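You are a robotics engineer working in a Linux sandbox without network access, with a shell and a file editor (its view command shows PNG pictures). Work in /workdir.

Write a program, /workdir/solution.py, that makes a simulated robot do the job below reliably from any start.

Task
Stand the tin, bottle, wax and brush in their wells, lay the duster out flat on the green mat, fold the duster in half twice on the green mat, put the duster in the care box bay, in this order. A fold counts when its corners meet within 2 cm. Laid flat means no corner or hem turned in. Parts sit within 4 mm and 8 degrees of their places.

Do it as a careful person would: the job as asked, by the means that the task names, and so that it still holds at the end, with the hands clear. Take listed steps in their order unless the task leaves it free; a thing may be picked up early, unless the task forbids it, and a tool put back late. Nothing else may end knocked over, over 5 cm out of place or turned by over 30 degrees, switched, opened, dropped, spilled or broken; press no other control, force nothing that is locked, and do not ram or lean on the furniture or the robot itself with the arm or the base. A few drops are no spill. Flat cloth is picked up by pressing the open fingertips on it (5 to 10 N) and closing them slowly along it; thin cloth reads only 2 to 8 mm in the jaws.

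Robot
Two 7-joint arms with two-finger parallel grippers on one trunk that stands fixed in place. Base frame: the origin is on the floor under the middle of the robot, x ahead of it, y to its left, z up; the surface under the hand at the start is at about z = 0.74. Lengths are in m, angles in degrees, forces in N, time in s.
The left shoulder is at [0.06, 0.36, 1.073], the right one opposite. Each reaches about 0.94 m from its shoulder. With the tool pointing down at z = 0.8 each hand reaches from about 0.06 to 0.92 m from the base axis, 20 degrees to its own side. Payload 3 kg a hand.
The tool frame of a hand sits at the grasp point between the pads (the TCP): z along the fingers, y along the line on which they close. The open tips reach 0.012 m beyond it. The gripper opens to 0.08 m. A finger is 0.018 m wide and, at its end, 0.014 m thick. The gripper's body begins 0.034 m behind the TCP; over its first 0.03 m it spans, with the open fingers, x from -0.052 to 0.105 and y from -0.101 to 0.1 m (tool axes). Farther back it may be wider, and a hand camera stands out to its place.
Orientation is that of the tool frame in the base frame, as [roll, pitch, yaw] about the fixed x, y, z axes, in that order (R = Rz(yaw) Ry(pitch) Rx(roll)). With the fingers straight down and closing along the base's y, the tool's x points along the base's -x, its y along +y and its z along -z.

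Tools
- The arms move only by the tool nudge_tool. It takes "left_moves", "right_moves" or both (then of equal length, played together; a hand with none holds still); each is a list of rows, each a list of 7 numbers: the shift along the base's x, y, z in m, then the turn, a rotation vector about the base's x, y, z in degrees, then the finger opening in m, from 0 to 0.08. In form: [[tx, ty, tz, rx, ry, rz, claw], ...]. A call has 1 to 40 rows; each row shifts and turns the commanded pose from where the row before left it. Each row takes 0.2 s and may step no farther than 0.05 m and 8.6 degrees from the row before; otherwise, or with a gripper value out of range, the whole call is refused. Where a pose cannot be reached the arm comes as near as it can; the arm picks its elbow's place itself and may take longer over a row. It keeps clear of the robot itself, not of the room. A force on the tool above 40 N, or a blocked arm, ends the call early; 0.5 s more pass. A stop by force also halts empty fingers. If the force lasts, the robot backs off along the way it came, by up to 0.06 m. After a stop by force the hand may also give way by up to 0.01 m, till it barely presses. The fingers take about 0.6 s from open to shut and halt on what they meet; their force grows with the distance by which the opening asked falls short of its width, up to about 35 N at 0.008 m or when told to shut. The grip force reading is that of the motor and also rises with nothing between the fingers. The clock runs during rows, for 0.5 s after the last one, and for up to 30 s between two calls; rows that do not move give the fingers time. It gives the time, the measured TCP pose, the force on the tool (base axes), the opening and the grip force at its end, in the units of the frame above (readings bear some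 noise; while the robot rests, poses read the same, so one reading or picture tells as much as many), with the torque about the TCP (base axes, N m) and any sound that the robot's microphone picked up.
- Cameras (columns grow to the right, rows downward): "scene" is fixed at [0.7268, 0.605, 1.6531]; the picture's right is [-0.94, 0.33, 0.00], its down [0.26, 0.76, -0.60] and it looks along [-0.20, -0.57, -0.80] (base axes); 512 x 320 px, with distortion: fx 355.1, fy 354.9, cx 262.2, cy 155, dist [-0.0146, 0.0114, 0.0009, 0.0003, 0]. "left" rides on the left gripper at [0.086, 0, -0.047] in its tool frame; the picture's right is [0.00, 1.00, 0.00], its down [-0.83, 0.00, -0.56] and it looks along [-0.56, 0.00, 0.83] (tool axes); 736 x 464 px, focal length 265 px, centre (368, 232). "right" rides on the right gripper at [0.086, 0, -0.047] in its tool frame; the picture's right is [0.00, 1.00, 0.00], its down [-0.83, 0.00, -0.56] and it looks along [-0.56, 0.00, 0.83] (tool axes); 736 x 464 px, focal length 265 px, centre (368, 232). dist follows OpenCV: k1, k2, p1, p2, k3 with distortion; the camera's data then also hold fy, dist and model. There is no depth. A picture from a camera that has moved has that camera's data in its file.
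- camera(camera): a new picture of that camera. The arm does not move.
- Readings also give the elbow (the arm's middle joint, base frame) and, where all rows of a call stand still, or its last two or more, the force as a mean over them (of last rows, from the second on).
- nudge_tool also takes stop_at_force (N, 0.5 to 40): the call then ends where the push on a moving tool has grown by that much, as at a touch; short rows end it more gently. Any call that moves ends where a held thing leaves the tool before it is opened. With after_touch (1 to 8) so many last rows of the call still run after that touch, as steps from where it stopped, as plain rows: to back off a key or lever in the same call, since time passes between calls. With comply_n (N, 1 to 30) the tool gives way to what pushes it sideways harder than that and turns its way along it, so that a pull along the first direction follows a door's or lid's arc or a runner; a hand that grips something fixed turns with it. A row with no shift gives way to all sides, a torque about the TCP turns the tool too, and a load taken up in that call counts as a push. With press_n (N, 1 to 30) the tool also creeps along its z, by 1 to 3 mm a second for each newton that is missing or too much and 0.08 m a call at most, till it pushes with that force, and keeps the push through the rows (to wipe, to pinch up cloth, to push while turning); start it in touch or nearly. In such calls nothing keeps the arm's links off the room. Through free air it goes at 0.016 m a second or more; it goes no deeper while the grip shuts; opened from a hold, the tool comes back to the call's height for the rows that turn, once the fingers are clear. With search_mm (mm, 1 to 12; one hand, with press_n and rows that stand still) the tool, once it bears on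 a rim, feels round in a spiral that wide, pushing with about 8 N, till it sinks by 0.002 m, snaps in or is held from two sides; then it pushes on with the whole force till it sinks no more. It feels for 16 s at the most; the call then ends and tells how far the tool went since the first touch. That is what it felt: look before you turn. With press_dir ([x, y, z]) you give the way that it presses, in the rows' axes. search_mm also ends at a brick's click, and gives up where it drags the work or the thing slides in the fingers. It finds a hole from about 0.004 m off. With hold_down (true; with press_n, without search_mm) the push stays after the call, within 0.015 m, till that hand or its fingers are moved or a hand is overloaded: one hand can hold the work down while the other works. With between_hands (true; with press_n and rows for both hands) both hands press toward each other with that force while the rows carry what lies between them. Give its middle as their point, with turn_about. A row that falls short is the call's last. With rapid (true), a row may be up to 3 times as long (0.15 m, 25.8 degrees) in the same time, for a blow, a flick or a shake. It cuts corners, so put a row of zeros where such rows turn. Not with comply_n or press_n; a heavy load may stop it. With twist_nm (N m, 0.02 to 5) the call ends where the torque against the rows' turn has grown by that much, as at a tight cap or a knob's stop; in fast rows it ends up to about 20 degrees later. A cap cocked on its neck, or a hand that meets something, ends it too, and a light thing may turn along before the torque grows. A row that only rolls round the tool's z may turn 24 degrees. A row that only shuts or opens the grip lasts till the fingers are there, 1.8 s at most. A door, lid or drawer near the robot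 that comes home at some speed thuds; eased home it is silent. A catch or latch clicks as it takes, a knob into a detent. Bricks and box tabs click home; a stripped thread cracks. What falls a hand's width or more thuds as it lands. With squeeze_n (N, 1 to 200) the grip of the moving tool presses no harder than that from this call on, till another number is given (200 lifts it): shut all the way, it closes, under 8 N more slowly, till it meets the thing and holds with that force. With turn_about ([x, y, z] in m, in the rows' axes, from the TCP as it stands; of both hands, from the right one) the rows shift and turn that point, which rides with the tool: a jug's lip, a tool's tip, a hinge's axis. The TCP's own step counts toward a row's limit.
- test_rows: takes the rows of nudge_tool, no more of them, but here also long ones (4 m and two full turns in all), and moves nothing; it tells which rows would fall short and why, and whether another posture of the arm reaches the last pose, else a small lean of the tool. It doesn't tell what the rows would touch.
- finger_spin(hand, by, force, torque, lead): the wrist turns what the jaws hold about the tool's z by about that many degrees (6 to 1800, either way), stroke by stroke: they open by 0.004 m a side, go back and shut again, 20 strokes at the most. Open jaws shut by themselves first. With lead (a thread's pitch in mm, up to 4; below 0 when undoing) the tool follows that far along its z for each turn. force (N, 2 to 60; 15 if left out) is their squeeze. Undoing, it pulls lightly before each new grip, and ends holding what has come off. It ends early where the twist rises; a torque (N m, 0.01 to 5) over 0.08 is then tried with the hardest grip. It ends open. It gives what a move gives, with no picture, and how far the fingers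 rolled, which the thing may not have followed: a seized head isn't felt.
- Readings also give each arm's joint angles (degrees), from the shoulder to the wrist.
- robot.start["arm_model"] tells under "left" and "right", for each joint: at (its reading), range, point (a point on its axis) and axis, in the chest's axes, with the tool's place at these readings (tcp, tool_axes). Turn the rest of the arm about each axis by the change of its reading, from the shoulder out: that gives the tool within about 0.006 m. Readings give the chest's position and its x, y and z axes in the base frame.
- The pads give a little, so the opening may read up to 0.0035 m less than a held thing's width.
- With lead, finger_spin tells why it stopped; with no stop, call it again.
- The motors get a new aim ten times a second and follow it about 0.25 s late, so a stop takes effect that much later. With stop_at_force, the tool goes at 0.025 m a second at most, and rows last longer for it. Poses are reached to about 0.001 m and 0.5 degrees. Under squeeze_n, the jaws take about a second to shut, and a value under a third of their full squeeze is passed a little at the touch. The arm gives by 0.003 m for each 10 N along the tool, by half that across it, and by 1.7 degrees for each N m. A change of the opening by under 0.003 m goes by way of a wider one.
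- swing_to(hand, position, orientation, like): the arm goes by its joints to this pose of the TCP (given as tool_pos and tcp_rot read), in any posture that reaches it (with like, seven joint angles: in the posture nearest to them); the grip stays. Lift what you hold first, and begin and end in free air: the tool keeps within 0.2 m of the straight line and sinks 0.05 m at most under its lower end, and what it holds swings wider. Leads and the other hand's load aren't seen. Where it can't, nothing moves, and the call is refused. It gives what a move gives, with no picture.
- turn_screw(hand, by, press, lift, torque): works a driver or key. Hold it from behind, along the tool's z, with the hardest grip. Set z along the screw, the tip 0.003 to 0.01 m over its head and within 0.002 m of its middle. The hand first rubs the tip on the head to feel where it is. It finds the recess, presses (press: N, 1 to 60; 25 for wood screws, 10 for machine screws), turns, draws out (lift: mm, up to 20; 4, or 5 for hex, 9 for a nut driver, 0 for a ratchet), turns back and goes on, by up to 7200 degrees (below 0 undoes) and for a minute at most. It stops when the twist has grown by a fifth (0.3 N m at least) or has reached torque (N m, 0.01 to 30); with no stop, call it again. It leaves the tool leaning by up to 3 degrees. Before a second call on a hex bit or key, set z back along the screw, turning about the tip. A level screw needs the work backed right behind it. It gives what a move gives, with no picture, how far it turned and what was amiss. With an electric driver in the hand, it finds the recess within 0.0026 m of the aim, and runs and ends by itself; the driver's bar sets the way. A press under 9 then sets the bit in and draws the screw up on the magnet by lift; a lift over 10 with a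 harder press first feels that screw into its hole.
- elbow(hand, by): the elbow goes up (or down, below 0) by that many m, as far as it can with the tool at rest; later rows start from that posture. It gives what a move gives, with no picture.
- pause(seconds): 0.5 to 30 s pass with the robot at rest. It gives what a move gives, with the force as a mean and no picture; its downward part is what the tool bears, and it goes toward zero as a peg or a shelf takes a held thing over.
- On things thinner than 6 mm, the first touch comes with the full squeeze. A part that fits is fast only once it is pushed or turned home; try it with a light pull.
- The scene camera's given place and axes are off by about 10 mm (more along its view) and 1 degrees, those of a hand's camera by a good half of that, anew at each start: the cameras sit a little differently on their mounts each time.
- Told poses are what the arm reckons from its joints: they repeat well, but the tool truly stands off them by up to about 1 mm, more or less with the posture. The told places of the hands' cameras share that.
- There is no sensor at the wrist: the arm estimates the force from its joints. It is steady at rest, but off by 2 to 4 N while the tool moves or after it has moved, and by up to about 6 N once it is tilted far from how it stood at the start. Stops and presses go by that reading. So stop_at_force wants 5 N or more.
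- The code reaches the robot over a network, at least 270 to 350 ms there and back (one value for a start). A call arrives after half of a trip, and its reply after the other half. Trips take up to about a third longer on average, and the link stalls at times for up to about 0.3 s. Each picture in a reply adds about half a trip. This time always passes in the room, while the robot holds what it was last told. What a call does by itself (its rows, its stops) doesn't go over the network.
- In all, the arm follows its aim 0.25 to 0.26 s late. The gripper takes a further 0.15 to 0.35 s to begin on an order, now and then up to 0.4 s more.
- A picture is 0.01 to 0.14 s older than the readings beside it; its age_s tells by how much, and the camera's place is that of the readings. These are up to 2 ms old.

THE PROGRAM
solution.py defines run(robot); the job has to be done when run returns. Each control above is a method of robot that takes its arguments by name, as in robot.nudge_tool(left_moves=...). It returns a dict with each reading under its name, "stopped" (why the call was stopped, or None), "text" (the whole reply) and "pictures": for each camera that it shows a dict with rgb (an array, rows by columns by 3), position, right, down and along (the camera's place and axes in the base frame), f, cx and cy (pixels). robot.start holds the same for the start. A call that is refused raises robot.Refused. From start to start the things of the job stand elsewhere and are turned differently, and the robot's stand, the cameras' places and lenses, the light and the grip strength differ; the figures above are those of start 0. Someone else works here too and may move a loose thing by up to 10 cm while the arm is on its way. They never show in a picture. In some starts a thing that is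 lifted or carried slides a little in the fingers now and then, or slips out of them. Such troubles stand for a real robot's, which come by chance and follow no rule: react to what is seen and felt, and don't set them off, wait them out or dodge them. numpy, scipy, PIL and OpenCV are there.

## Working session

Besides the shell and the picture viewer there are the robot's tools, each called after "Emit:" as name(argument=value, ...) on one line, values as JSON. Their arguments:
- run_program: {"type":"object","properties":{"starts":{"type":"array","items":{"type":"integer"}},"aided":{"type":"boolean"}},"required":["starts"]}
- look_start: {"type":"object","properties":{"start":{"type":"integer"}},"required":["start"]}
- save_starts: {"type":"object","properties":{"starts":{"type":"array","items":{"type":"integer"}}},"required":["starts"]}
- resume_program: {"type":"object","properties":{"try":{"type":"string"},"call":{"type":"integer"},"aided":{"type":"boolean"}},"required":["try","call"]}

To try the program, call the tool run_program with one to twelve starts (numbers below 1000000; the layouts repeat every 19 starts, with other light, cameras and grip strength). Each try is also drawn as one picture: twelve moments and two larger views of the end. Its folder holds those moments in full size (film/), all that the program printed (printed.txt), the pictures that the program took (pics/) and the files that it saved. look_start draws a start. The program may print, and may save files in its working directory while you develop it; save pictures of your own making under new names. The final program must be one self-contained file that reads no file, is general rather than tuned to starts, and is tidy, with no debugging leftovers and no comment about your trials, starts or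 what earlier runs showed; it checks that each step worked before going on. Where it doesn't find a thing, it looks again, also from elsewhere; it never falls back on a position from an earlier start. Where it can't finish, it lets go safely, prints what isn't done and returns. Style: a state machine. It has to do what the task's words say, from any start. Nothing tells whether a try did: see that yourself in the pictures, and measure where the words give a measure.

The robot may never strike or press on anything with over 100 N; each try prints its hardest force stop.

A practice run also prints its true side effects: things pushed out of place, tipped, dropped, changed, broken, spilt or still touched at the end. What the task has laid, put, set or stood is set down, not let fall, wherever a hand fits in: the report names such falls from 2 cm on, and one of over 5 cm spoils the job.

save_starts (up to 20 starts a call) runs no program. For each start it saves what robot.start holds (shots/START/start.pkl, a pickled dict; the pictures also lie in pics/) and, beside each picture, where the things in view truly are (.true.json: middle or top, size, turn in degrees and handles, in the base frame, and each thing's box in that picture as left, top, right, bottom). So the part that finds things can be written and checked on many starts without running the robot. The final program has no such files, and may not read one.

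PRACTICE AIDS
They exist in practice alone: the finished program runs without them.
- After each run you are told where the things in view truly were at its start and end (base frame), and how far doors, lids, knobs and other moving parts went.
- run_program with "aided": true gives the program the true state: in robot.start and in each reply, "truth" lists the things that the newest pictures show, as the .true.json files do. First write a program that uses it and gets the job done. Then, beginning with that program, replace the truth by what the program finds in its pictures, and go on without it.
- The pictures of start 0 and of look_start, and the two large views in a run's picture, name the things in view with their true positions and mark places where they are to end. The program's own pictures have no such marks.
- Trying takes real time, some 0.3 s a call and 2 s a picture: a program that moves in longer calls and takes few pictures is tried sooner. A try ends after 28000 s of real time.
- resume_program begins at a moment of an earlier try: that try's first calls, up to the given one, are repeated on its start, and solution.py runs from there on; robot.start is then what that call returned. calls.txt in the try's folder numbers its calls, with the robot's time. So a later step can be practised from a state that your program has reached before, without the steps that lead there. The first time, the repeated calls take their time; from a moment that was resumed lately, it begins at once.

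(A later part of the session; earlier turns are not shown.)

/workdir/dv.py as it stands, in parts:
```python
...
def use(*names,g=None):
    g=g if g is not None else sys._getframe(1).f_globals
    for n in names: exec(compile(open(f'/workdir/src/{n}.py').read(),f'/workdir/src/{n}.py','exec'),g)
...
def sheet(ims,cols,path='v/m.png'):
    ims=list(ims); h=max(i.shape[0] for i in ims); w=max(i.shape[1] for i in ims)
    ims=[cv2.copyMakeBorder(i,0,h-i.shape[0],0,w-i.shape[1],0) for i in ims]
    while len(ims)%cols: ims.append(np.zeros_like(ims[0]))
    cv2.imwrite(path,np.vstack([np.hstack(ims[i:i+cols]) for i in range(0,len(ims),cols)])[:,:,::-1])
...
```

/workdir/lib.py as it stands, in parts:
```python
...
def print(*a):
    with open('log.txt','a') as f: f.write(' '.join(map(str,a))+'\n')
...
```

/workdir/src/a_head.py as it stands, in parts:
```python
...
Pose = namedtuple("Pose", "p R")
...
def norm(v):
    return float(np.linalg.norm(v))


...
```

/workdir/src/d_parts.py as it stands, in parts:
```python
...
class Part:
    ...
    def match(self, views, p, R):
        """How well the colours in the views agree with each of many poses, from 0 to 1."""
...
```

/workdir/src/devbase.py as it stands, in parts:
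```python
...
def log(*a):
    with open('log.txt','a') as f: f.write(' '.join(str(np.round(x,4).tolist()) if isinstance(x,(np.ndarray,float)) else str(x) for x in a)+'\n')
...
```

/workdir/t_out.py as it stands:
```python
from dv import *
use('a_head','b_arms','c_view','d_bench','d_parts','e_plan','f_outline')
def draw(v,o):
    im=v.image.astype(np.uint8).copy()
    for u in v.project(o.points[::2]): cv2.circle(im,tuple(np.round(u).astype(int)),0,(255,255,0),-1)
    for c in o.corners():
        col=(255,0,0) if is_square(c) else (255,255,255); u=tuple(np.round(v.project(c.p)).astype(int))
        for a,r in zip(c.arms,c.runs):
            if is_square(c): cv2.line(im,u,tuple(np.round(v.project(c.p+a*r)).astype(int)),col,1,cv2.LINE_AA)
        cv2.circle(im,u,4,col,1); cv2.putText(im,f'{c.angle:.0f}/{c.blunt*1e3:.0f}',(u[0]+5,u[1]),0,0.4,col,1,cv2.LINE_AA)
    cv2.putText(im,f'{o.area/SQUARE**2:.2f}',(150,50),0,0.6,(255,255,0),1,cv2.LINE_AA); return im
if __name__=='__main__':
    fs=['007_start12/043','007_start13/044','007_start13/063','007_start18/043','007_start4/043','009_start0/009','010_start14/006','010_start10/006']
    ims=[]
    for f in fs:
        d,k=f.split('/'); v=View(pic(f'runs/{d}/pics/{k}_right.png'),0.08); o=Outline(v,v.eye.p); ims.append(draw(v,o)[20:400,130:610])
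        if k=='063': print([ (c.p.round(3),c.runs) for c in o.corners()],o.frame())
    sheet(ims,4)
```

```bash
cd /workdir; cat > f2.py <<'E'
# fold-2 analysis: corner offsets (mm) relative to the lower static corner at each stage
import sys,glob,re,numpy as np
for d in sorted(sum((glob.glob('runs/'+g) for g in sys.argv[1].split(',')),[]),key=lambda d:(d[:8],int(d.split('start')[1]))):
    L=open(d+'/log.txt').read().split('\n')
    for i,l in enumerate(L):
        if l.startswith('ACT fold2'):
            before=next(x for x in L[i::-1] if 'TRUE' in x); st=[before]; info=[]; pic=''
            for x in L[i+1:]:
                if x.startswith(('ACT','SETB')): break
                if 'TRUE' in x: st.append(x)
                if x.startswith(('pinched','lifted','laid')): info.append(re.sub(r'(\.\d)\d+',r'\1',x.split('[')[1].split(']')[0]))
                if x.startswith('sides 2'): info.append(re.sub(r'(\.\d)\d+',r'\1',x[8:]))
                if ' pic ' in x: pic+=' '+x.split()[-1][:-10]
            if len(st)<4: continue
            C=[np.array(eval(re.search(r'\[\[.*\]\]',x)[0]))*1e3 for x in st]
            mv=np.argsort(-C[0][:,1])[:2]; fx=np.argsort(-C[0][:,1])[2:]
            mv=mv[np.argsort(-C[0][mv,2])]; fx=fx[np.argsort(C[0][fx,2])]; o=[*fx,*mv]
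            f=lambda a:' '.join('(%3d %3d %2d)'%tuple(v) for v in a)
            print(d[5:],pic,'|',' '.join(info)); ref=C[0][mv[1]]*[1,1,0]+[0,0,740]
            print('   before L3,L4',f(C[0][mv]-ref),' pinched',f(C[1][mv]-ref))
            ref=C[-1][fx[0]]*[1,1,0]+[0,0,740]
            print('   after L1..L4',f(C[-1][o]-ref),' max %d'%np.linalg.norm(C[-1][:,None]-C[-1],axis=2).max(),' laid L3,L4',f(C[2][mv]-ref))
E
python3 f2.py '044_*,042_*'
```

```text
042_start3  119 128 | 4.8 3.7 3.7 [4.1, -1.6, -1.1, 4.9] 1.0 corner gaps [6, 5, 3, 5]
   before L3,L4 (-12   9 28) (  0   0  1)  pinched ( -9 -34 23) (  7   5  2)
   after L1..L4 (  0   0  1) (  0  -6  3) ( 20   4  4) ( 15   9 34)  max 37  laid L3,L4 ( 23   7  5) ( 10  38 16)
042_start6  171 180 | 3.1 3.1 3.1 [3.7, -3.6, -10.6, -2.7] 0.9 corner gaps [8, 15, 1, 4]
   before L3,L4 ( -6  12  6) (  0   0  1)  pinched (  1 -27 22) ( 10  -7  3)
   after L1..L4 (  0   0  1) (-31  16  5) ( -7  10 27) (-26  20 26)  max 41  laid L3,L4 (-12  27 27) (  0  68 33)
042_start7  119 129 | 3.5 3.2 3.2 [7.8, -0.3, -0.9, 1.7] 1.0 corner gaps [6, 3, 1, 3]
   before L3,L4 ( -5 -17 14) (  0   0  5)  pinched ( 13 -23 14) ( 30 -14 13)
   after L1..L4 (  0   0  1) ( -2  -9  2) (  1   3  7) ( 13   0 11)  max 19  laid L3,L4 ( 15   2 18) ( 28  15 38)
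042_start8  156 165 | 2.9 2.9 2.9 [73.2, 5.4, -52.5, 36.4] 1.1 corner gaps [13, 13, 4, -3]
   before L3,L4 ( 10  30  6) (  0   0  1)  pinched ( 20  15  2) (  2 -15  1)
   after L1..L4 (  0   0  1) (-20  14  3) (-11  19 25) (-23 204 26)  max 206  laid L3,L4 ( -5  64 39) (-20 212 26)
042_start14  184 193 | 5.8 5.6 4.7 [2.1, 4.6, 1.5, 0.4] 1.0 corner gaps [4, 4, 5, 2]
   before L3,L4 (  4   4  1) (  0   0  1)  pinched ( 19  -6  1) ( 13  -7  7)
   after L1..L4 (  0   0  1) ( -3  -6  3) ( -1   3 17) ( -2  -2 18)  max 17  laid L3,L4 ( 10  55 19) (  7  53 29)
042_start15  100 109 | 3.2 3.2 3.2 [-0.5, -2.3, -0.8, 3.6] 0.9 corner gaps [6, 2, 2, 3]
   before L3,L4 (  4   3  1) (  0   0  1)  pinched ( 18  -5  5) (  9  -5 19)
   after L1..L4 (  0   0  2) ( -2  -3  8) (  3   7 30) ( 34  24  3)  max 45  laid L3,L4 ( 14  60 31) ( 33  24  3)
044_start38  205 214 216 | 3.7 3.6 3.6 [10.4, 2.0, -1.1, 3.8] 1.0 corner gaps [4, 9, 3, 3]
   before L3,L4 (  0   6 10) (  0   0  1)  pinched ( 26 -15 42) ( 15 -16 10)
   after L1..L4 (  0   0  1) (  0  11  3) (  4  -7  2) ( -3  21 19)  max 33  laid L3,L4 ( 17  10 39) (  6  34 35)
044_start40  188 197 200 | 6.8 6.7 6.4 [-0.1, 4.6, 0.4, 0.6] 1.0 corner gaps [3, 4, 4, 3]
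   before L3,L4 ( -2  -4  3) (  0   0  1)  pinched ( 13 -16 26) ( 15  -9  1)
   after L1..L4 (  0   0  2) ( -4  -2  5) ( -5   0  6) ( -5   7 17)  max 17  laid L3,L4 (  6  42 43) (  8  58 25)
044_start40  338 347 349 | 9.0 9.0 9.1 [11.5, 2.4, 1.2, 2.1] 1.0 corner gaps [11, 7, 2, 8]
   before L3,L4 (-39  15 10) (  0   0  8)  pinched (-30  -3 31) ( -2 -25  4)
   after L1..L4 (  0   0  1) (-17 -30  2) (-20 -23  4) ( 22 -13 12)  max 43  laid L3,L4 (-14  -7 43) ( 18   6 19)
044_start45  168 177 179 | 5.6 5.2 2.4 [2.8, 0.2, -5.3, 3.0] 1.0 corner gaps [4, 0, 0, 3]
   before L3,L4 ( -2   4  5) (  0   0  1)  pinched ( 21  -9 29) ( 31  -8  1)
   after L1..L4 (  0   0  1) ( -3   6  5) ( -1  -6  9) ( 14   8 23)  max 27  laid L3,L4 (  9  61 27) ( 25  90 38)
044_start46  149 158 160 | 5.1 5.1 4.8 [1.8, -0.1, -1.5, 2.1] 1.0 corner gaps [3, 0, 6, 1]
   before L3,L4 ( -5  -3  9) (  0   0  2)  pinched ( 18  -6  9) ( 15  -3  1)
   after L1..L4 (  0   0  1) ( -1  -6  5) ( -3  -6 16) (  2  -1 17)  max 16  laid L3,L4 ( 15  15 48) ( 31  63 17)
044_start46  259 268 270 | 2.8 2.8 2.8 [0.7, -3.1, -0.0, 1.7] 0.9 corner gaps [6, 5, 5, 2]
   before L3,L4 (  1   5 21) (  0   0 15)  pinched ( 39 -18 33) ( 29 -12 19)
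   after L1..L4 (  0   0  1) (  3   8  4) ( 20   1 11) ( 11  13 27)  max 31  laid L3,L4 ( 32  17 33) ( 31  41 35)
044_start47  143 152 154 | 3.5 3.5 3.5 [6.9, -7.0, 5.8, 7.4] 1.0 corner gaps [6, 12, 5, 6]
   before L3,L4 (-31 -25  5) (  0   0  1)  pinched (-20 -30  2) ( 11 -31  2)
   after L1..L4 (  0   0  1) ( 16 -27  3) (  3  -4 20) ( 34 -13 20)  max 41  laid L3,L4 (  4  -1 22) ( 31  21 13)
044_start49  130 140 142 | 3.3 3.3 3.5 [-0.5, 3.7, 3.3, 1.5] 1.0 corner gaps [3, 3, 8, 2]
   before L3,L4 ( -2  -7  2) (  0   0  1)  pinched (  8 -11 14) ( 29  -6  4)
   after L1..L4 (  0   0  1) (  0  -5  3) ( -5   0  8) ( 10   4 27)  max 28  laid L3,L4 ( -1  30 25) ( 42  62 44)
044_start49  300 309 311 | 10.6 10.6 11.0 [-0.3, 2.0, 1.5, 0.7] 1.0 corner gaps [3, 2, 2, 3]
   before L3,L4 (  0  -6 15) (  0   0  1)  pinched (  8 -23 32) ( 14  -6 19)
   after L1..L4 (  0   0 12) ( -5  -1 17) ( 29  37  3) ( -6   7 24)  max 52  laid L3,L4 ( 27  37  5) (  8  44 54)
044_start50  187 196 199 | 5.0 5.0 4.3 [5.5, 3.5, 2.1, 0.3] 1.0 corner gaps [6, 5, 4, 3]
   before L3,L4 ( -4  -9 10) (  0   0  1)  pinched ( 11 -31 35) ( 25  -6  1)
   after L1..L4 (  0   0  1) (  0  -6  2) ( -2   0  3) (  4   5 17)  max 19  laid L3,L4 ( 11  19 35) ( 27  61 22)
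044_start50  278 287 289 | 3.1 3.1 2.8 [3.8, 0.4, -9.3, 7.4] 0.9 corner gaps [5, 10, 2, 3]
   before L3,L4 ( 16   5 16) (  0   0  4)  pinched ( 30 -25 44) ( 17  -2  1)
   after L1..L4 (  0   0  1) (  1  36  3) (  8  -4  2) (  2  20 33)  max 40  laid L3,L4 ( 18  18 45) ( 27  79 22)
```

```bash
cd /workdir; grep -h VARIANT runs/0{2[6-9],3*,4[013]}*/log.txt | sort | uniq -c | head -40; ls runs | cut -c1-3 | uniq -c | tail -22 | tr '\n' ' '
```

```text
      1 VARIANT run='025_start17',exp='x2.py',cfg=[(0.04,0.007,0,8),(0.04,0.007,16,5)]
      1 VARIANT run='025_start17',exp='x2.py',cfg=[(0.04,0.007,3,6),(0.04,0.007,8,6)]
      1 VARIANT run='025_start17',exp='x3.py',kind='edge',cfg=(0.04,0.008,7,6,1.0)
      1 VARIANT run='025_start17',exp='x3.py',kind='edge',cfg=(0.05,0.008,4.5,8,1.1)
      1 VARIANT run='025_start17',exp='x3.py',kind='tip',cfg=(0.07,0.024,0.001,0)
      1 VARIANT run='025_start17',exp='x4.py',side=1
      1 VARIANT run='025_start17',folds=1,once=1
      1 VARIANT run='025_start17',folds=1,once=1,low=0.08,arch=0.055,bias2=-0.002
      1 VARIANT run='025_start17',folds=1,once=1,nostow=1,s=0.35
      1 VARIANT run='025_start17',folds=1,once=1,nostow=1,s=0.44,peak=25,lean=25,endz=0.01,arch=0.045,bias2=0,z1=0,z2=0
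      1 VARIANT run='025_start17',folds=1,once=1,nostow=1,s=0.44,peak=50,lean=38,endz=0.03,arch=0.06,bias2=-0.003,z1=0,z2=0
      1 VARIANT run='025_start17',folds=1,once=1,nostow=1,s=0.5,arch=0.06,over=0.02,bite2=Bite(0.034,0.01,2,0.002,8,1.2)
      1 VARIANT run='025_start17',folds=1,once=1,nostow=1,s=0.5,peak=55,lean=38,endz=0.03,arch=0.08,bias2=-0.003,z1=0,z2=0
      1 VARIANT run='025_start17',folds=1,once=1,s=0.15,bite2=Bite(0.035,0,2,0.0015,18),bite4=Bite(0.05,0.016,2,0.0015,5,1),ss=0.3
      1 VARIANT run='025_start17',folds=1,once=1,s=0.15,bite2=Bite(0.05,0,2,0.0015,18),bite4=Bite(0.05,0.016,4,0.0015,0,1),ss=0.3
      1 VARIANT run='025_start17',folds=1,once=1,s=0.15,bite2=Bite(0.05,0,2,0.0015,8),bite4=Bite(0.04,0.011,10,0.0015,0,0),ss=0.3
      1 VARIANT run='025_start17',folds=1,once=1,s=0.7,bite2=Bite(0.05,0,2,0.0015,8),nostow=1
      1 023      10 024       8 025       1 026       1 027       1 028       1 029       1 030       1 031       1 032       1 033       1 034       1 035       1 036       1 037       1 038       1 039       1 040       1 041      12 042       1 043      12 044 
```

```bash
cd /workdir; cat > crop.py <<'E'
# crop.py cols size run:num ... : crops round the duster, enlarged
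from dv import *
cols=int(sys.argv[1]); S=int(sys.argv[2]); ims=[]
for a in sys.argv[3:]:
    r,sel=a.split('='); d='runs/'+r
    for n in sel.split(','):
        f=glob.glob(f'{d}/pics/{int(n):03d}_*.png')[0]; im=cv2.imread(f)[:,:,::-1].astype(float)
        b=(im[...,2]>1.15*im[...,1])&(im[...,2]>1.3*im[...,0])&(im[...,2]>50)
        k,lab,st,_=cv2.connectedComponentsWithStats(b.astype(np.uint8)); x,y,w,h,_=st[1+np.argmax(st[1:,4])]
        m=max(w,h)//2+10; cx,cy=x+w//2,y+h//2
        c=cv2.getRectSubPix(im.astype(np.uint8),(int(2*m),int(2*m)),(float(cx),float(cy)))
        c=cv2.resize(c,(S,S),interpolation=cv2.INTER_CUBIC); c=np.clip((c.astype(float)-20)*1.5,0,255).astype(np.uint8)
        cv2.putText(c,f'{r[:3]}/{r[9:]} {n}',(4,14),0,0.45,(255,255,0),1,cv2.LINE_AA); ims.append(c)
sheet(ims,cols)
E
python3 crop.py 6 310 044_start38=214,216 044_start40=197,200 044_start45=177,179 044_start46=158,160,268,270 044_start49=140,142,309,311 044_start50=196,199,287,289
```

```text
(no output)
```

View /workdir/v/m.png

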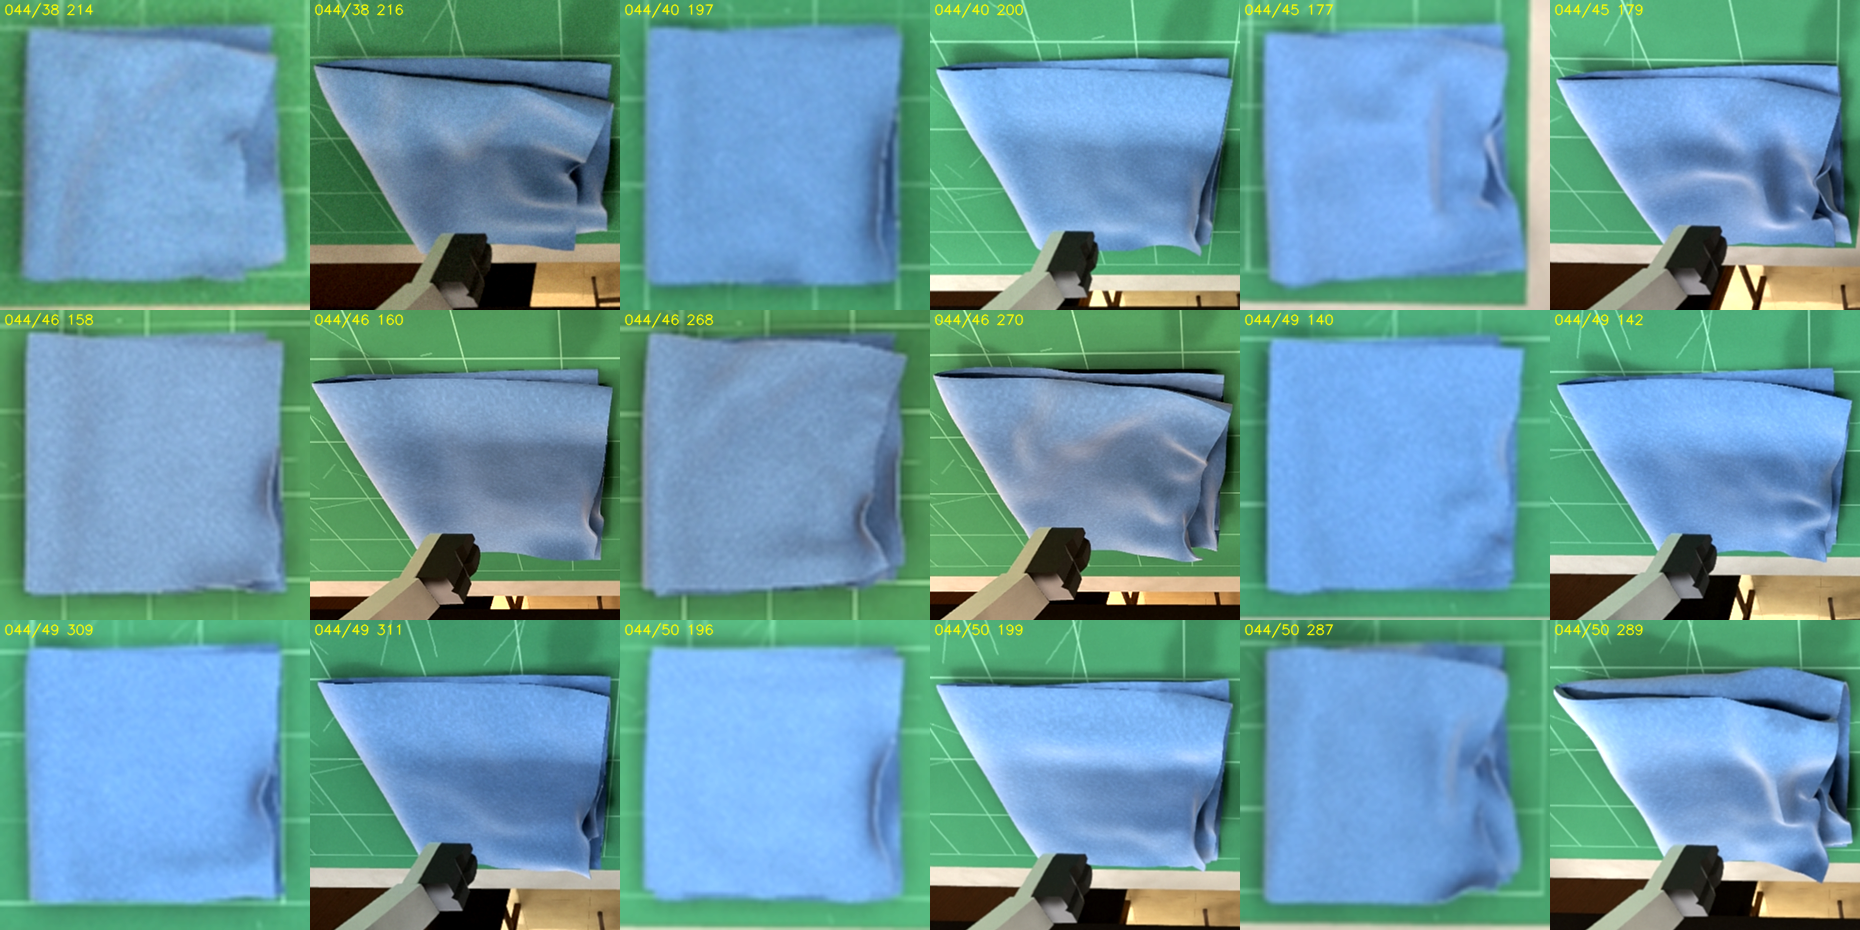

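```bash
cd /workdir; for s in 18 48 49 47 54; do echo "=== $s"; grep -v '^   TRUE\|^shift\|^correc\| pic ' runs/044_start$s/log.txt | grep -B5 '^SETBACK.*\(left the tool\|fell short\)' | grep -v '^--\|^SETB' | sed -E 's/ rot \[[^]]*\]//; s/r=[0-9]+ //; s/; the commanded.*//; s/([0-9]\.[0-9]{3})[0-9]+/\1/g' | grep -v '^#.*\] +$' | grep 'stopped\|lifted\|plan\|foot' | cut -c1-190; done; for s in 38 45 46 47 49; do grep -B3 'SETBACK.*fell short' runs/044_start$s/log.txt | cut -c1-200; done
```

```text
=== 18
plan brush True right 0.900 [(90.403, 0.0), (89.930, 0.023)]
#88 t=200.8 right [0.622, 0.056, 0.810] F [-1.0, -0.7, -1.3] w 0.0 q [23, 48, 17, 89, -17, 47, -44]  stopped in row 14 (right hand): the held thing left the tool
plan brush True right 1.381 [(90.304, 0.0), (89.967, 0.025)]
#102 t=238.0 right [0.659, 0.061, 0.812] F [-1.3, -1.0, -1.2] w 0.0 q [15, 55, 27, 78, -27, 53, -41]  stopped in row 10 (right hand): the held thing left the tool
#169 t=442.6 left [0.700, -0.046, 0.754] F [1.8, 0.8, 1.2] w 0.010 q [10, 72, 38, 63, -43, 58, -41] {'press_n': 8} stopped in row 10 (left hand): the held thing left the tool
#169 t=442.6 right [0.713, -0.287, 0.755] F [-0.5, -0.4, 1.2] w 0.011 q [5, 46, 1, 100, -2, 34, -89] {'press_n': 8} stopped in row 10 (left hand): the held thing left the tool
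#203 t=540.9 left [0.498, -0.163, 0.755] F [0.0, 1.0, 0.6] w 0.003 q [27, 51, 24, 98, -39, 29, 28] {'press_n': 8} stopped in row 10 (right hand): the held thing left the tool
#203 t=540.9 right [0.635, -0.300, 0.756] F [-2.1, -0.8, 2.4] w 0.010 q [15, 37, -8, 119, 12, 25, -136] {'press_n': 8} stopped in row 10 (right hand): the held thing left the tool
#219 t=581.7 left [0.642, -0.008, 0.755] F [1.2, 2.5, 2.2] w 0.004 q [18, 52, 17, 90, -20, 40, -85] {'press_n': 8} stopped in row 12 (left hand): the held thing left the tool
#219 t=581.7 right [0.533, -0.149, 0.754] F [-0.9, -0.6, 1.8] w 0.004 q [25, 31, -1, 131, 1, 18, -27] {'press_n': 8} stopped in row 12 (left hand): the held thing left the tool
#266 t=708.5 left [0.420, -0.071, 0.753] F [0.6, 1.1, 0.3] w 0.007 q [19, 40, 28, 120, -39, 29, -15] {'press_n': 8} stopped in row 11 (left hand): the held thing left the tool
#266 t=708.5 right [0.419, -0.279, 0.753] F [-1.6, -1.3, 0.2] w 0.020 q [-20, 23, 20, 153, -58, 9, -31] {'press_n': 8} stopped in row 11 (left hand): the held thing left the tool
=== 48
#128 t=274.8 left [0.671, -0.220, 0.756] F [0.2, 1.0, 1.9] w 0.004 q [28, 79, 27, 50, -10, 34, -42] {'press_n': 8} stopped in row 12 (right hand): the held thing left the tool
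#128 t=274.8 right [0.645, -0.485, 0.756] F [-0.9, -0.4, 2.0] w 0.004 q [-15, 39, 3, 114, -4, 27, -126] {'press_n': 8} stopped in row 12 (right hand): the held thing left the tool
#161 t=377.5 left [0.559, -0.290, 0.754] F [-0.5, 1.3, 1.1] w 0.004 q [43, 79, 22, 42, -28, 54, 16] {'press_n': 8} stopped in row 12 (left hand): the held thing left the tool
#196 t=478.3 left [0.544, -0.327, 0.755] F [-0.1, 0.8, 0.8] w 0.005 q [46, 78, 18, 46, -24, 40, 8] {'press_n': 8} stopped in row 12 (right hand): the held thing left the tool
#196 t=478.3 right [0.664, -0.517, 0.754] F [-1.3, 0.0, 0.5] w 0.005 q [15, 48, -30, 106, 39, 36, -133] {'press_n': 8} stopped in row 12 (right hand): the held thing left the tool
#255 t=656.7 left [0.555, -0.166, 0.753] F [-0.4, 0.9, 1.9] w 0.011 q [20, 64, 36, 78, -43, 52, -16] {'press_n': 8} stopped in row 10 (left hand): the held thing left the tool
#255 t=656.7 right [0.517, -0.384, 0.754] F [-0.1, 0.6, 2.9] w 0.009 q [-14, 26, 8, 142, -17, 11, -76] {'press_n': 8} stopped in row 10 (left hand): the held thing left the tool
=== 49
lifted [2.6, 2.9]
lifted [2.6, 2.9]
#63 t=193.4 left [0.474, -0.236, 0.753] F [1.0, 0.0, 2.0] w 0.003 q [36, 61, 26, 77, -32, 49, 6] {'press_n': 8} stopped in row 12 (right hand): the held thing left the tool
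#63 t=193.4 right [0.577, -0.411, 0.755] F [0.5, 1.8, 0.8] w 0.003 q [-3, 32, -3, 127, 22, 27, -140] {'press_n': 8} stopped in row 12 (right hand): the held thing left the tool
#158 t=480.6 left [0.661, -0.015, 0.754] F [0.1, 0.4, 0.4] w 0.004 q [8, 59, 30, 83, -36, 47, -71] {'press_n': 8} stopped in row 12 (left hand): the held thing left the tool
#158 t=480.6 right [0.565, -0.173, 0.753] F [2.1, 1.6, 0.5] w 0.002 q [-10, 38, 26, 125, -38, 26, -11] {'press_n': 8} stopped in row 12 (left hand): the held thing left the tool
#201 t=605.8 left [0.539, -0.049, 0.754] F [1.2, -0.2, 1.2] w 0.004 q [7, 51, 35, 104, -45, 40, -26] {'press_n': 8} stopped in row 12 (left hand): the held thing left the tool
#201 t=605.8 right [0.528, -0.259, 0.754] F [1.8, 1.6, 0.7] w 0.010 q [-25, 33, 30, 135, -50, 21, -39] {'press_n': 8} stopped in row 12 (left hand): the held thing left the tool
=== 47
lifted [3.0, 3.5]
#203 t=664.6 right [0.559, -0.503, 0.755] F [-0.1, -1.5, 2.9] w 0.005 q [-51, 37, 30, 128, -44, 25, -74]  stopped in row 13 (right hand): the held thing left the tool
=== 54
#39 t=99.7 left [0.832, 0.110, 0.813] F [2.3, -0.7, -0.2] w 0.0 q [10, 67, 18, 55, -35, 53, -115]  stopped in row 4 (left hand): the held thing left the tool
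#273 t=742.5 left [0.506, -0.072, 0.753] F [0.5, -0.3, -0.3] w 0.003 q [11, 49, 33, 106, -44, 38, -20] {'press_n': 8} stopped in row 12 (left hand): the held thing left the tool
#273 t=742.5 right [0.497, -0.273, 0.753] F [-1.6, 0.3, 0.5] w 0.003 q [-32, 32, 33, 140, -55, 21, -37] {'press_n': 8} stopped in row 12 (left hand): the held thing left the tool
foot -0.173 0.0032 0.0
#257 t=756.7 r=1808 left [0.7603, 0.0222, 0.7802] rot [179.7, -0.2, 90.0] F [-1.0, 0.5, -0.3] w 0.0024 q [9, 70, 31, 56, -34, 61, -52]  
#257 t=756.7 r=1808 right [0.7724, -0.1766, 0.7704] rot [179.7, 0.2, -89.9] F [0.8, 0.9, 1.2] w 0.0027 q [-136, -68, 136, 73, 50, 59, -98]  
SETBACK the left arm fell short
lifted [2.0, 2.4]
#70 t=222.4 r=548 left [0.5849, -0.2293, 0.8992] rot [178.4, 5.3, 134.9] F [0.0, -1.3, 0.1] w 0.002 q [38, 55, 18, 63, -19, 60, 12]  
#70 t=222.4 r=548 right [0.6372, -0.3894, 0.9232] rot [-179.9, 4.4, -74.4] F [0.8, -0.2, 0.0] w 0.0024 q [-68, 41, 70, 117, -42, 56, -82]  
SETBACK the left arm fell short
--
lifted [8.8, 2.4]
#237 t=760.0 r=2007 left [0.4706, -0.1395, 1.0226] rot [179.7, -0.1, 93.3] F [-0.6, -0.7, 1.0] w 0.0088 q [-6, 44, 73, 97, -44, 73, -10]  
#237 t=760.0 r=2007 right [0.4783, -0.3208, 1.0258] rot [179.8, 0.0, -87.0] F [-0.5, 0.0, -1.0] w 0.0024 q [-50, -31, 53, 144, 28, 59, -110]  
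SETBACK the left arm fell short
shift right [-1.0773, -0.4245, 0.0] [5, -8] lean 9
#18 t=49.3 r=62 left [0.5388, -0.0966, 0.8402] rot [-179.9, 0.0, 114.8] F [0.8, 1.4, -2.3] w 0.0451 q [33, 37, 12, 101, -10, 43, -15]  
#18 t=49.3 r=62 right [0.6019, -0.2486, 0.8313] rot [180.0, 8.8, -53.6] F [0.4, 0.3, 1.5] w 0.0451 q [7, 25, 3, 123, 11, 36, -126]  
SETBACK the left arm fell short
lifted [3.0, 3.5]
#188 t=624.5 r=1581 left [0.5077, -0.1835, 1.0593] rot [179.9, 0.0, 100.4] F [-0.9, -1.7, -1.2] w 0.003 q [28, 32, 30, 79, -16, 73, -20]  
#188 t=624.5 r=1581 right [0.5348, -0.3741, 1.062] rot [179.9, -0.1, -80.1] F [-0.3, 0.9, 0.9] w 0.0037 q [-57, -19, 52, 133, 17, 61, -115]  
SETBACK the left arm fell short
lifted [2.6, 2.9]
#36 t=123.0 r=265 left [0.5179, -0.1985, 0.7955] rot [179.5, 0.1, 121.8] F [1.0, 0.1, -0.1] w 0.0026 q [35, 54, 21, 82, -23, 49, 4]  
#36 t=123.0 r=265 right [0.6293, -0.3764, 0.8201] rot [-179.9, 0.0, -58.5] F [0.1, 0.1, -0.6] w 0.0029 q [3, 27, -5, 123, 4, 30, -126]  
SETBACK the left arm fell short
--
lifted [2.6, 2.9]
#50 t=161.8 r=347 left [0.4979, -0.2142, 0.7964] rot [-179.6, -0.2, 113.7] F [1.1, 0.3, 0.0] w 0.0026 q [33, 55, 26, 81, -27, 50, 0]  
#50 t=161.8 r=347 right [0.6024, -0.394, 0.8192] rot [179.9, -0.1, -65.8] F [1.8, 0.6, 0.7] w 0.0029 q [0, 24, -3, 128, 3, 28, -120]  
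SETBACK the left arm fell short
```

```bash
cd /workdir; ls runs/044_start49; sed -n 33,38p runs/044_start49/calls.txt | cut -c1-400; grep -n -B14 -A6 'SETBACK.*fell short' runs/044_start49/log.txt | head -24 | cut -c1-200;  grep -B9 'SETBACK.*fell short' runs/044_start46/log.txt | cut -c1-200; grep -B8 'SETBACK.*fell short' runs/044_start38/log.txt | cut -c1-200
```

```text
cal.dev
calls.txt
film
film.png
log.txt
pics
printed.txt
shots.pkl
solution.py
33 109.0 s nudge_tool
34 119.7 s nudge_tool
35 121.8 s nudge_tool
36 123.0 s nudge_tool
37 125.9 s nudge_tool
38 128.0 s nudge_tool
71-#32 pic 046_right.png
72-correction [0.572, -0.2624, 0.0] 0.2432 0.0
73-shift right [0.572, -0.2624, 0.0] [-12, 38] lean 0
74-#33 t=109.0 r=223 left [0.5179, -0.1982, 0.7555] rot [179.7, -0.1, 121.6] F [0.0, -0.3, 0.0] w 0.04 q [35, 58, 20, 79, -24, 46, 5]  
75-#33 t=109.0 r=223 right [0.6297, -0.3776, 0.7562] rot [-179.8, 0.1, -58.5] F [1.0, 1.8, -0.5] w 0.0396 q [3, 36, -4, 120, 7, 24, -128]  
76-#34 t=119.7 r=254 left [0.5192, -0.1979, 0.7535] rot [179.3, 0.2, 121.8] F [1.3, 1.4, 8.2] w 0.0026 q [36, 59, 20, 79, -24, 46, 5] {'press_n': 8} 
77-#34 t=119.7 r=254 right [0.632, -0.3767, 0.7541] rot [-179.4, -0.2, -58.5] F [3.5, 2.9, 8.3] w 0.0029 q [3, 36, -4, 120, 6, 23, -128] {'press_n': 8} 
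78-pinched [2.6, 2.9] ['left', 'right']
79-   TRUE 0.63 [[0.719, -0.023, 0.746], [0.496, -0.183, 0.742], [0.64, -0.415, 0.749], [0.581, -0.255, 0.743]] top 0.761 
80-#35 t=121.8 r=260 left [0.5171, -0.1978, 0.7692] rot [179.5, 0.1, 121.8] F [1.0, 0.2, -1.0] w 0.0026 q [35, 57, 20, 80, -24, 47, 5]  
81-#35 t=121.8 r=260 right [0.6301, -0.3774, 0.7687] rot [-179.9, 0.0, -58.5] F [2.3, 1.2, -0.8] w 0.0029 q [3, 34, -4, 121, 6, 25, -127]  
82-lifted [2.6, 2.9]
83-#36 t=123.0 r=265 left [0.5179, -0.1985, 0.7955] rot [179.5, 0.1, 121.8] F [1.0, 0.1, -0.1] w 0.0026 q [35, 54, 21, 82, -23, 49, 4]  
84-#36 t=123.0 r=265 right [0.6293, -0.3764, 0.8201] rot [-179.9, 0.0, -58.5] F [0.1, 0.1, -0.6] w 0.0029 q [3, 27, -5, 123, 4, 30, -126]  
85:SETBACK the left arm fell short
86-#37 t=125.9 r=274 left [0.518, -0.1986, 0.7712] rot [179.5, 0.1, 121.8] F [0.5, 0.1, -0.1] w 0.0026 q [35, 56, 20, 80, -23, 47, 5] {'stop_at_force': 10} 
87-#37 t=125.9 r=274 right [0.6291, -0.3762, 0.7706] rot [-179.8, 0.0, -58.5] F [1.7, -0.1, -1.2] w 0.0029 q [2, 34, -4, 121, 5, 25, -126] {'stop_at_force': 10} 
88-#38 t=128.0 r=279 left [0.518, -0.1986, 0.7711] rot [179.5, 0.1, 121.8] F [0.7, -0.1, -0.3] w 0.0246 q [35, 56, 20, 80, -23, 47, 5]  
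89-#38 t=128.0 r=279 right [0.6289, -0.3762, 0.7705] rot [-179.9, 0.0, -58.5] F [1.7, 0.1, -0.4] w 0.0249 q [2, 34, -4, 121, 5, 25, -126]  
90-#39 t=129.7 r=284 left [0.5177, -0.1984, 0.8507] rot [179.5, 0.1, 121.8] F [-0.1, -0.2, -0.5] w 0.0246 q [34, 48, 22, 83, -21, 53, 4]  
91-#39 t=129.7 r=284 right [0.6283, -0.3761, 0.8499] rot [-179.9, 0.0, -58.5] F [1.4, 0.6, -0.4] w 0.0249 q [2, 23, -4, 124, 3, 33, -125]  
--
104-#46 pic 064_right.png
105-correction [0.4079, -0.4078, 0.0] 0.3843 0.0
#15 t=46.1 r=57 right [0.6024, -0.2484, 0.8409] rot [-179.9, 8.9, -53.6] F [-0.2, -0.4, -0.4] w 0.08 q [14, 24, -4, 123, 15, 38, -128]  
#16 pic 023_left.png
correction [-3.9295, -13.3689, 0.0] 1.2305 15.5167
shift left [-7.5562, -4.6683, 0.0] [-10, -7] lean 0
#17 pic 024_right.png
correction [-1.5694, 0.2975, 0.0] 0.9371 1.3068
shift right [-1.0773, -0.4245, 0.0] [5, -8] lean 9
#18 t=49.3 r=62 left [0.5388, -0.0966, 0.8402] rot [-179.9, 0.0, 114.8] F [0.8, 1.4, -2.3] w 0.0451 q [33, 37, 12, 101, -10, 43, -15]  
#18 t=49.3 r=62 right [0.6019, -0.2486, 0.8313] rot [180.0, 8.8, -53.6] F [0.4, 0.3, 1.5] w 0.0451 q [7, 25, 3, 123, 11, 36, -126]  
SETBACK the left arm fell short
lifted [2.4, 2.7]
#256 t=751.4 r=1786 left [0.4454, 0.0232, 1.0626] rot [-179.8, 0.1, 90.0] F [0.2, -0.2, 1.7] w 0.0024 q [-10, -8, 49, 126, 8, 60, -55]  
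#256 t=751.4 r=1786 right [0.4451, -0.1765, 1.0634] rot [-179.8, 0.0, -90.4] F [1.2, 4.4, 1.0] w 0.0027 q [-40, -41, 58, 139, 36, 69, -93]  
hanging 0.1997
   TRUE 0.09 [[0.429, -0.23, 0.788], [0.434, 0.061, 0.784], [0.434, 0.058, 1.076], [0.443, -0.187, 1.049]] top 1.077 
foot -0.173 0.0032 0.0
#257 t=756.7 r=1808 left [0.7603, 0.0222, 0.7802] rot [179.7, -0.2, 90.0] F [-1.0, 0.5, -0.3] w 0.0024 q [9, 70, 31, 56, -34, 61, -52]  
#257 t=756.7 r=1808 right [0.7724, -0.1766, 0.7704] rot [179.7, 0.2, -89.9] F [0.8, 0.9, 1.2] w 0.0027 q [-136, -68, 136, 73, 50, 59, -98]  
SETBACK the left arm fell short
```

```bash
cd /workdir; cat tops.py | head -30; python3 tops.py '044_start48,044_start54,044_start52' 8 0.5
```

```text
# tops.py run-glob cols scale : the top views of the duster with outlines and true corners
from t_out import *
import re,time
def shots(d):
    out={}
    with open(d+'/shots.pkl','rb') as f:
        while True:
            try: s=pickle.load(f); out[os.path.basename(s['file'])]=s
            except EOFError: return out
def views(d,tag='outline'):
    E,C,mat,box=pickle.load(open(d+'/cal.dev','rb')); S=shots(d); L=open(d+'/log.txt').read().split('\n')
    for i,l in enumerate(L):
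        m=re.search(r'pic (\d+_(left|right)\.png)',l)
        if m and re.match(tag,L[i+1]):
            act=next((x for x in L[i+2:i+5] if x.startswith('ACT')),'')
            yield m[1],View(pic(d+'/pics/'+m[1]),S[m[1]]['jaw'],E[m[2]],C[m[2]]),S[m[1]]['truth'].get('duster'),act,Pose(*mat)
if __name__=='__main__':
    ims=[]; cols=int(sys.argv[2]); sc=float(sys.argv[3]); sel=sys.argv[4] if len(sys.argv)>4 else ':'
    for d in sorted(sum([glob.glob('runs/'+g) for g in sys.argv[1].split(',')],[]),key=lambda s:int(s.split('start')[-1])):
        row=[]
        for name,v,t,act,mat in eval('list(views(d))['+sel+']'):
            try: im=draw(v,Outline(v,mat.p-[0.1,0,0]))
            except Setback: im=v.image.astype(np.uint8)
            for c in (t['own_corners'] if t else []): cv2.drawMarker(im,tuple(np.round(v.project(np.array(c))).astype(int)),(255,0,255),1,6)
            for x,y in re.findall(r'\[(-?[\d.]+), ?(-?[\d.]+)\]',act): cv2.circle(im,tuple(np.round(v.project(np.array([float(x),float(y),0.745]))).astype(int)),7,(0,0,0),2)
            c=np.round(v.project(mat.p)).astype(int); x0,y0=np.clip(c[0]-165,0,736-330),np.clip(c[1]-140,0,464-290)
            im=im[y0:y0+290,x0:x0+330].copy(); cv2.putText(im,f"{d.split('start')[-1]}/{name[:3]} {act[4:8]} {t['lies_open'] if t else ''}",(4,283),0,0.6,(255,255,0),2,cv2.LINE_AA)
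            row.append(cv2.resize(im,None,fx=sc,fy=sc,interpolation=cv2.INTER_AREA))
        ims+=row
    sheet(ims,cols); print(len(ims))Traceback (most recent call last):
  File "/workdir/tops.py", line 22, in <module>
    try: im=draw(v,Outline(v,mat.p-[0.1,0,0]))
                   ~~~~~~~^^^^^^^^^^^^^^^^^^^
TypeError: Outline.__init__() missing 1 required positional argument: 'half'
```

View /workdir/v/m.png

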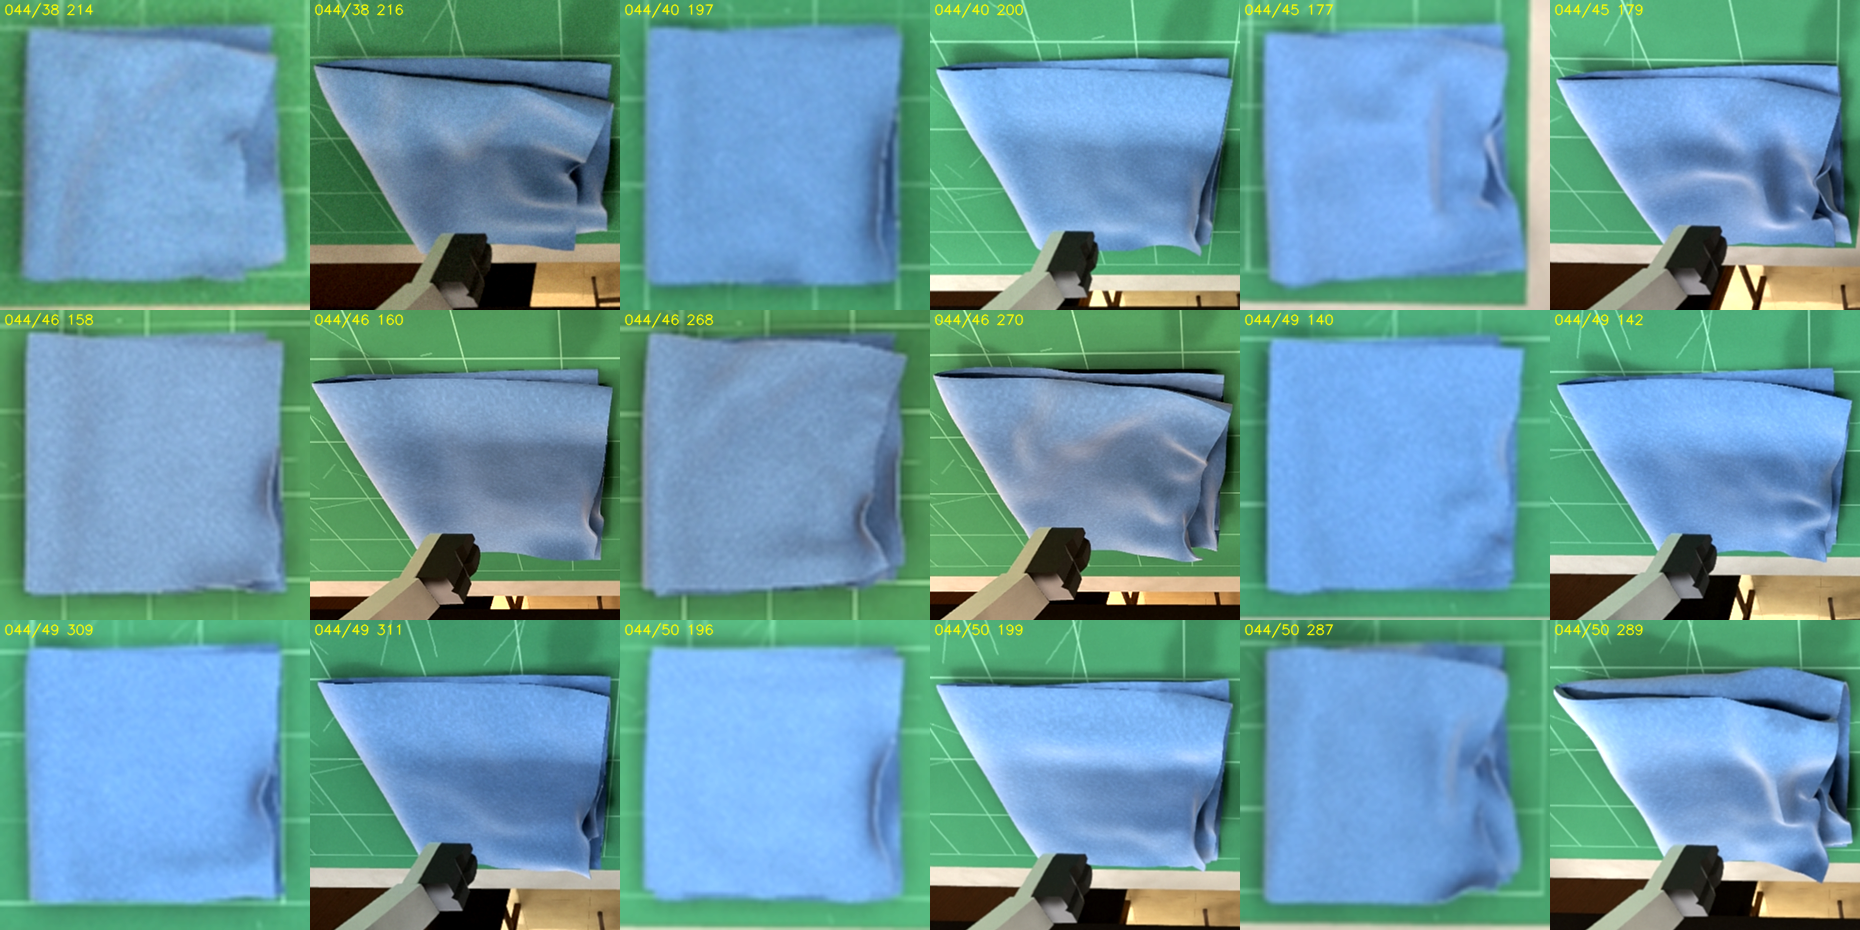

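```bash
cd /workdir; sed -i 's/Outline(v,mat.p-\[0.1,0,0\])/Outline(v,mat.p-[0.1,0,-0.003],0.42)/' tops.py; cat > t_clear.py <<'E'
from dv import *
import re
use('a_head','b_arms','c_view','d_bench','d_parts','e_plan')
rows=[]
for d in glob.glob('runs/04[24]_*'):
    L=open(d+'/log.txt').read().split('\n')
    for i,l in enumerate(L[:-2]):
        a,b=(re.match(r'#(\d+) t=\S+ r=\S+ (\w+) (\[.*?\]) rot (\[.*?\]).* q (\[.*?\])',x) for x in L[i:i+2])
        if a and b and a[1]==b[1]:
            P={m[2]:Pose(np.array(eval(m[3])),Rotation.from_euler('xyz',eval(m[4]),degrees=True).as_matrix()) for m in (a,b)}
            rows.append((round(cdist(*map(arm_balls,P,P.values())).min(),3),'fell short' in L[i+2],round(norm(P['left'].p-P['right'].p),3),d[5:],a[1],a[5],b[5]))
rows.sort()
for r in rows:
    if r[1]: print(r)
print(np.histogram([r[0] for r in rows if not r[1]],np.arange(0.14,0.25,0.01)))
E
python3 t_clear.py; python3 tops.py '044_start48,044_start54,044_start52' 9 0.62
```

```text
(np.float64(0.175), True, 0.157, '042_start10', '109', '[31, 56, 26, 58, -27, 57, -1]', '[-2, 20, 1, 108, 0, 51, -106]')
(np.float64(0.176), True, 0.209, '044_start49', '50', '[33, 55, 26, 81, -27, 50, 0]', '[0, 24, -3, 128, 3, 28, -120]')
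(np.float64(0.178), True, 0.211, '044_start49', '36', '[35, 54, 21, 82, -23, 49, 4]', '[3, 27, -5, 123, 4, 30, -126]')
(np.float64(0.181), True, 0.17, '044_start45', '70', '[38, 55, 18, 63, -19, 60, 12]', '[-68, 41, 70, 117, -42, 56, -82]')
(np.float64(0.181), True, 0.181, '044_start45', '237', '[-6, 44, 73, 97, -44, 73, -10]', '[-50, -31, 53, 144, 28, 59, -110]')
(np.float64(0.187), True, 0.165, '044_start46', '18', '[33, 37, 12, 101, -10, 43, -15]', '[7, 25, 3, 123, 11, 36, -126]')
(np.float64(0.192), True, 0.193, '044_start47', '188', '[28, 32, 30, 79, -16, 73, -20]', '[-57, -19, 52, 133, 17, 61, -115]')
(np.float64(0.2), True, 0.199, '044_start38', '257', '[9, 70, 31, 56, -34, 61, -52]', '[-136, -68, 136, 73, 50, 59, -98]')
(array([  0,   1,  44,  96, 117,  82, 211, 158, 159,  77]), array([0.14, 0.15, 0.16, 0.17, 0.18, 0.19, 0.2 , 0.21, 0.22, 0.23, 0.24]))
38
```

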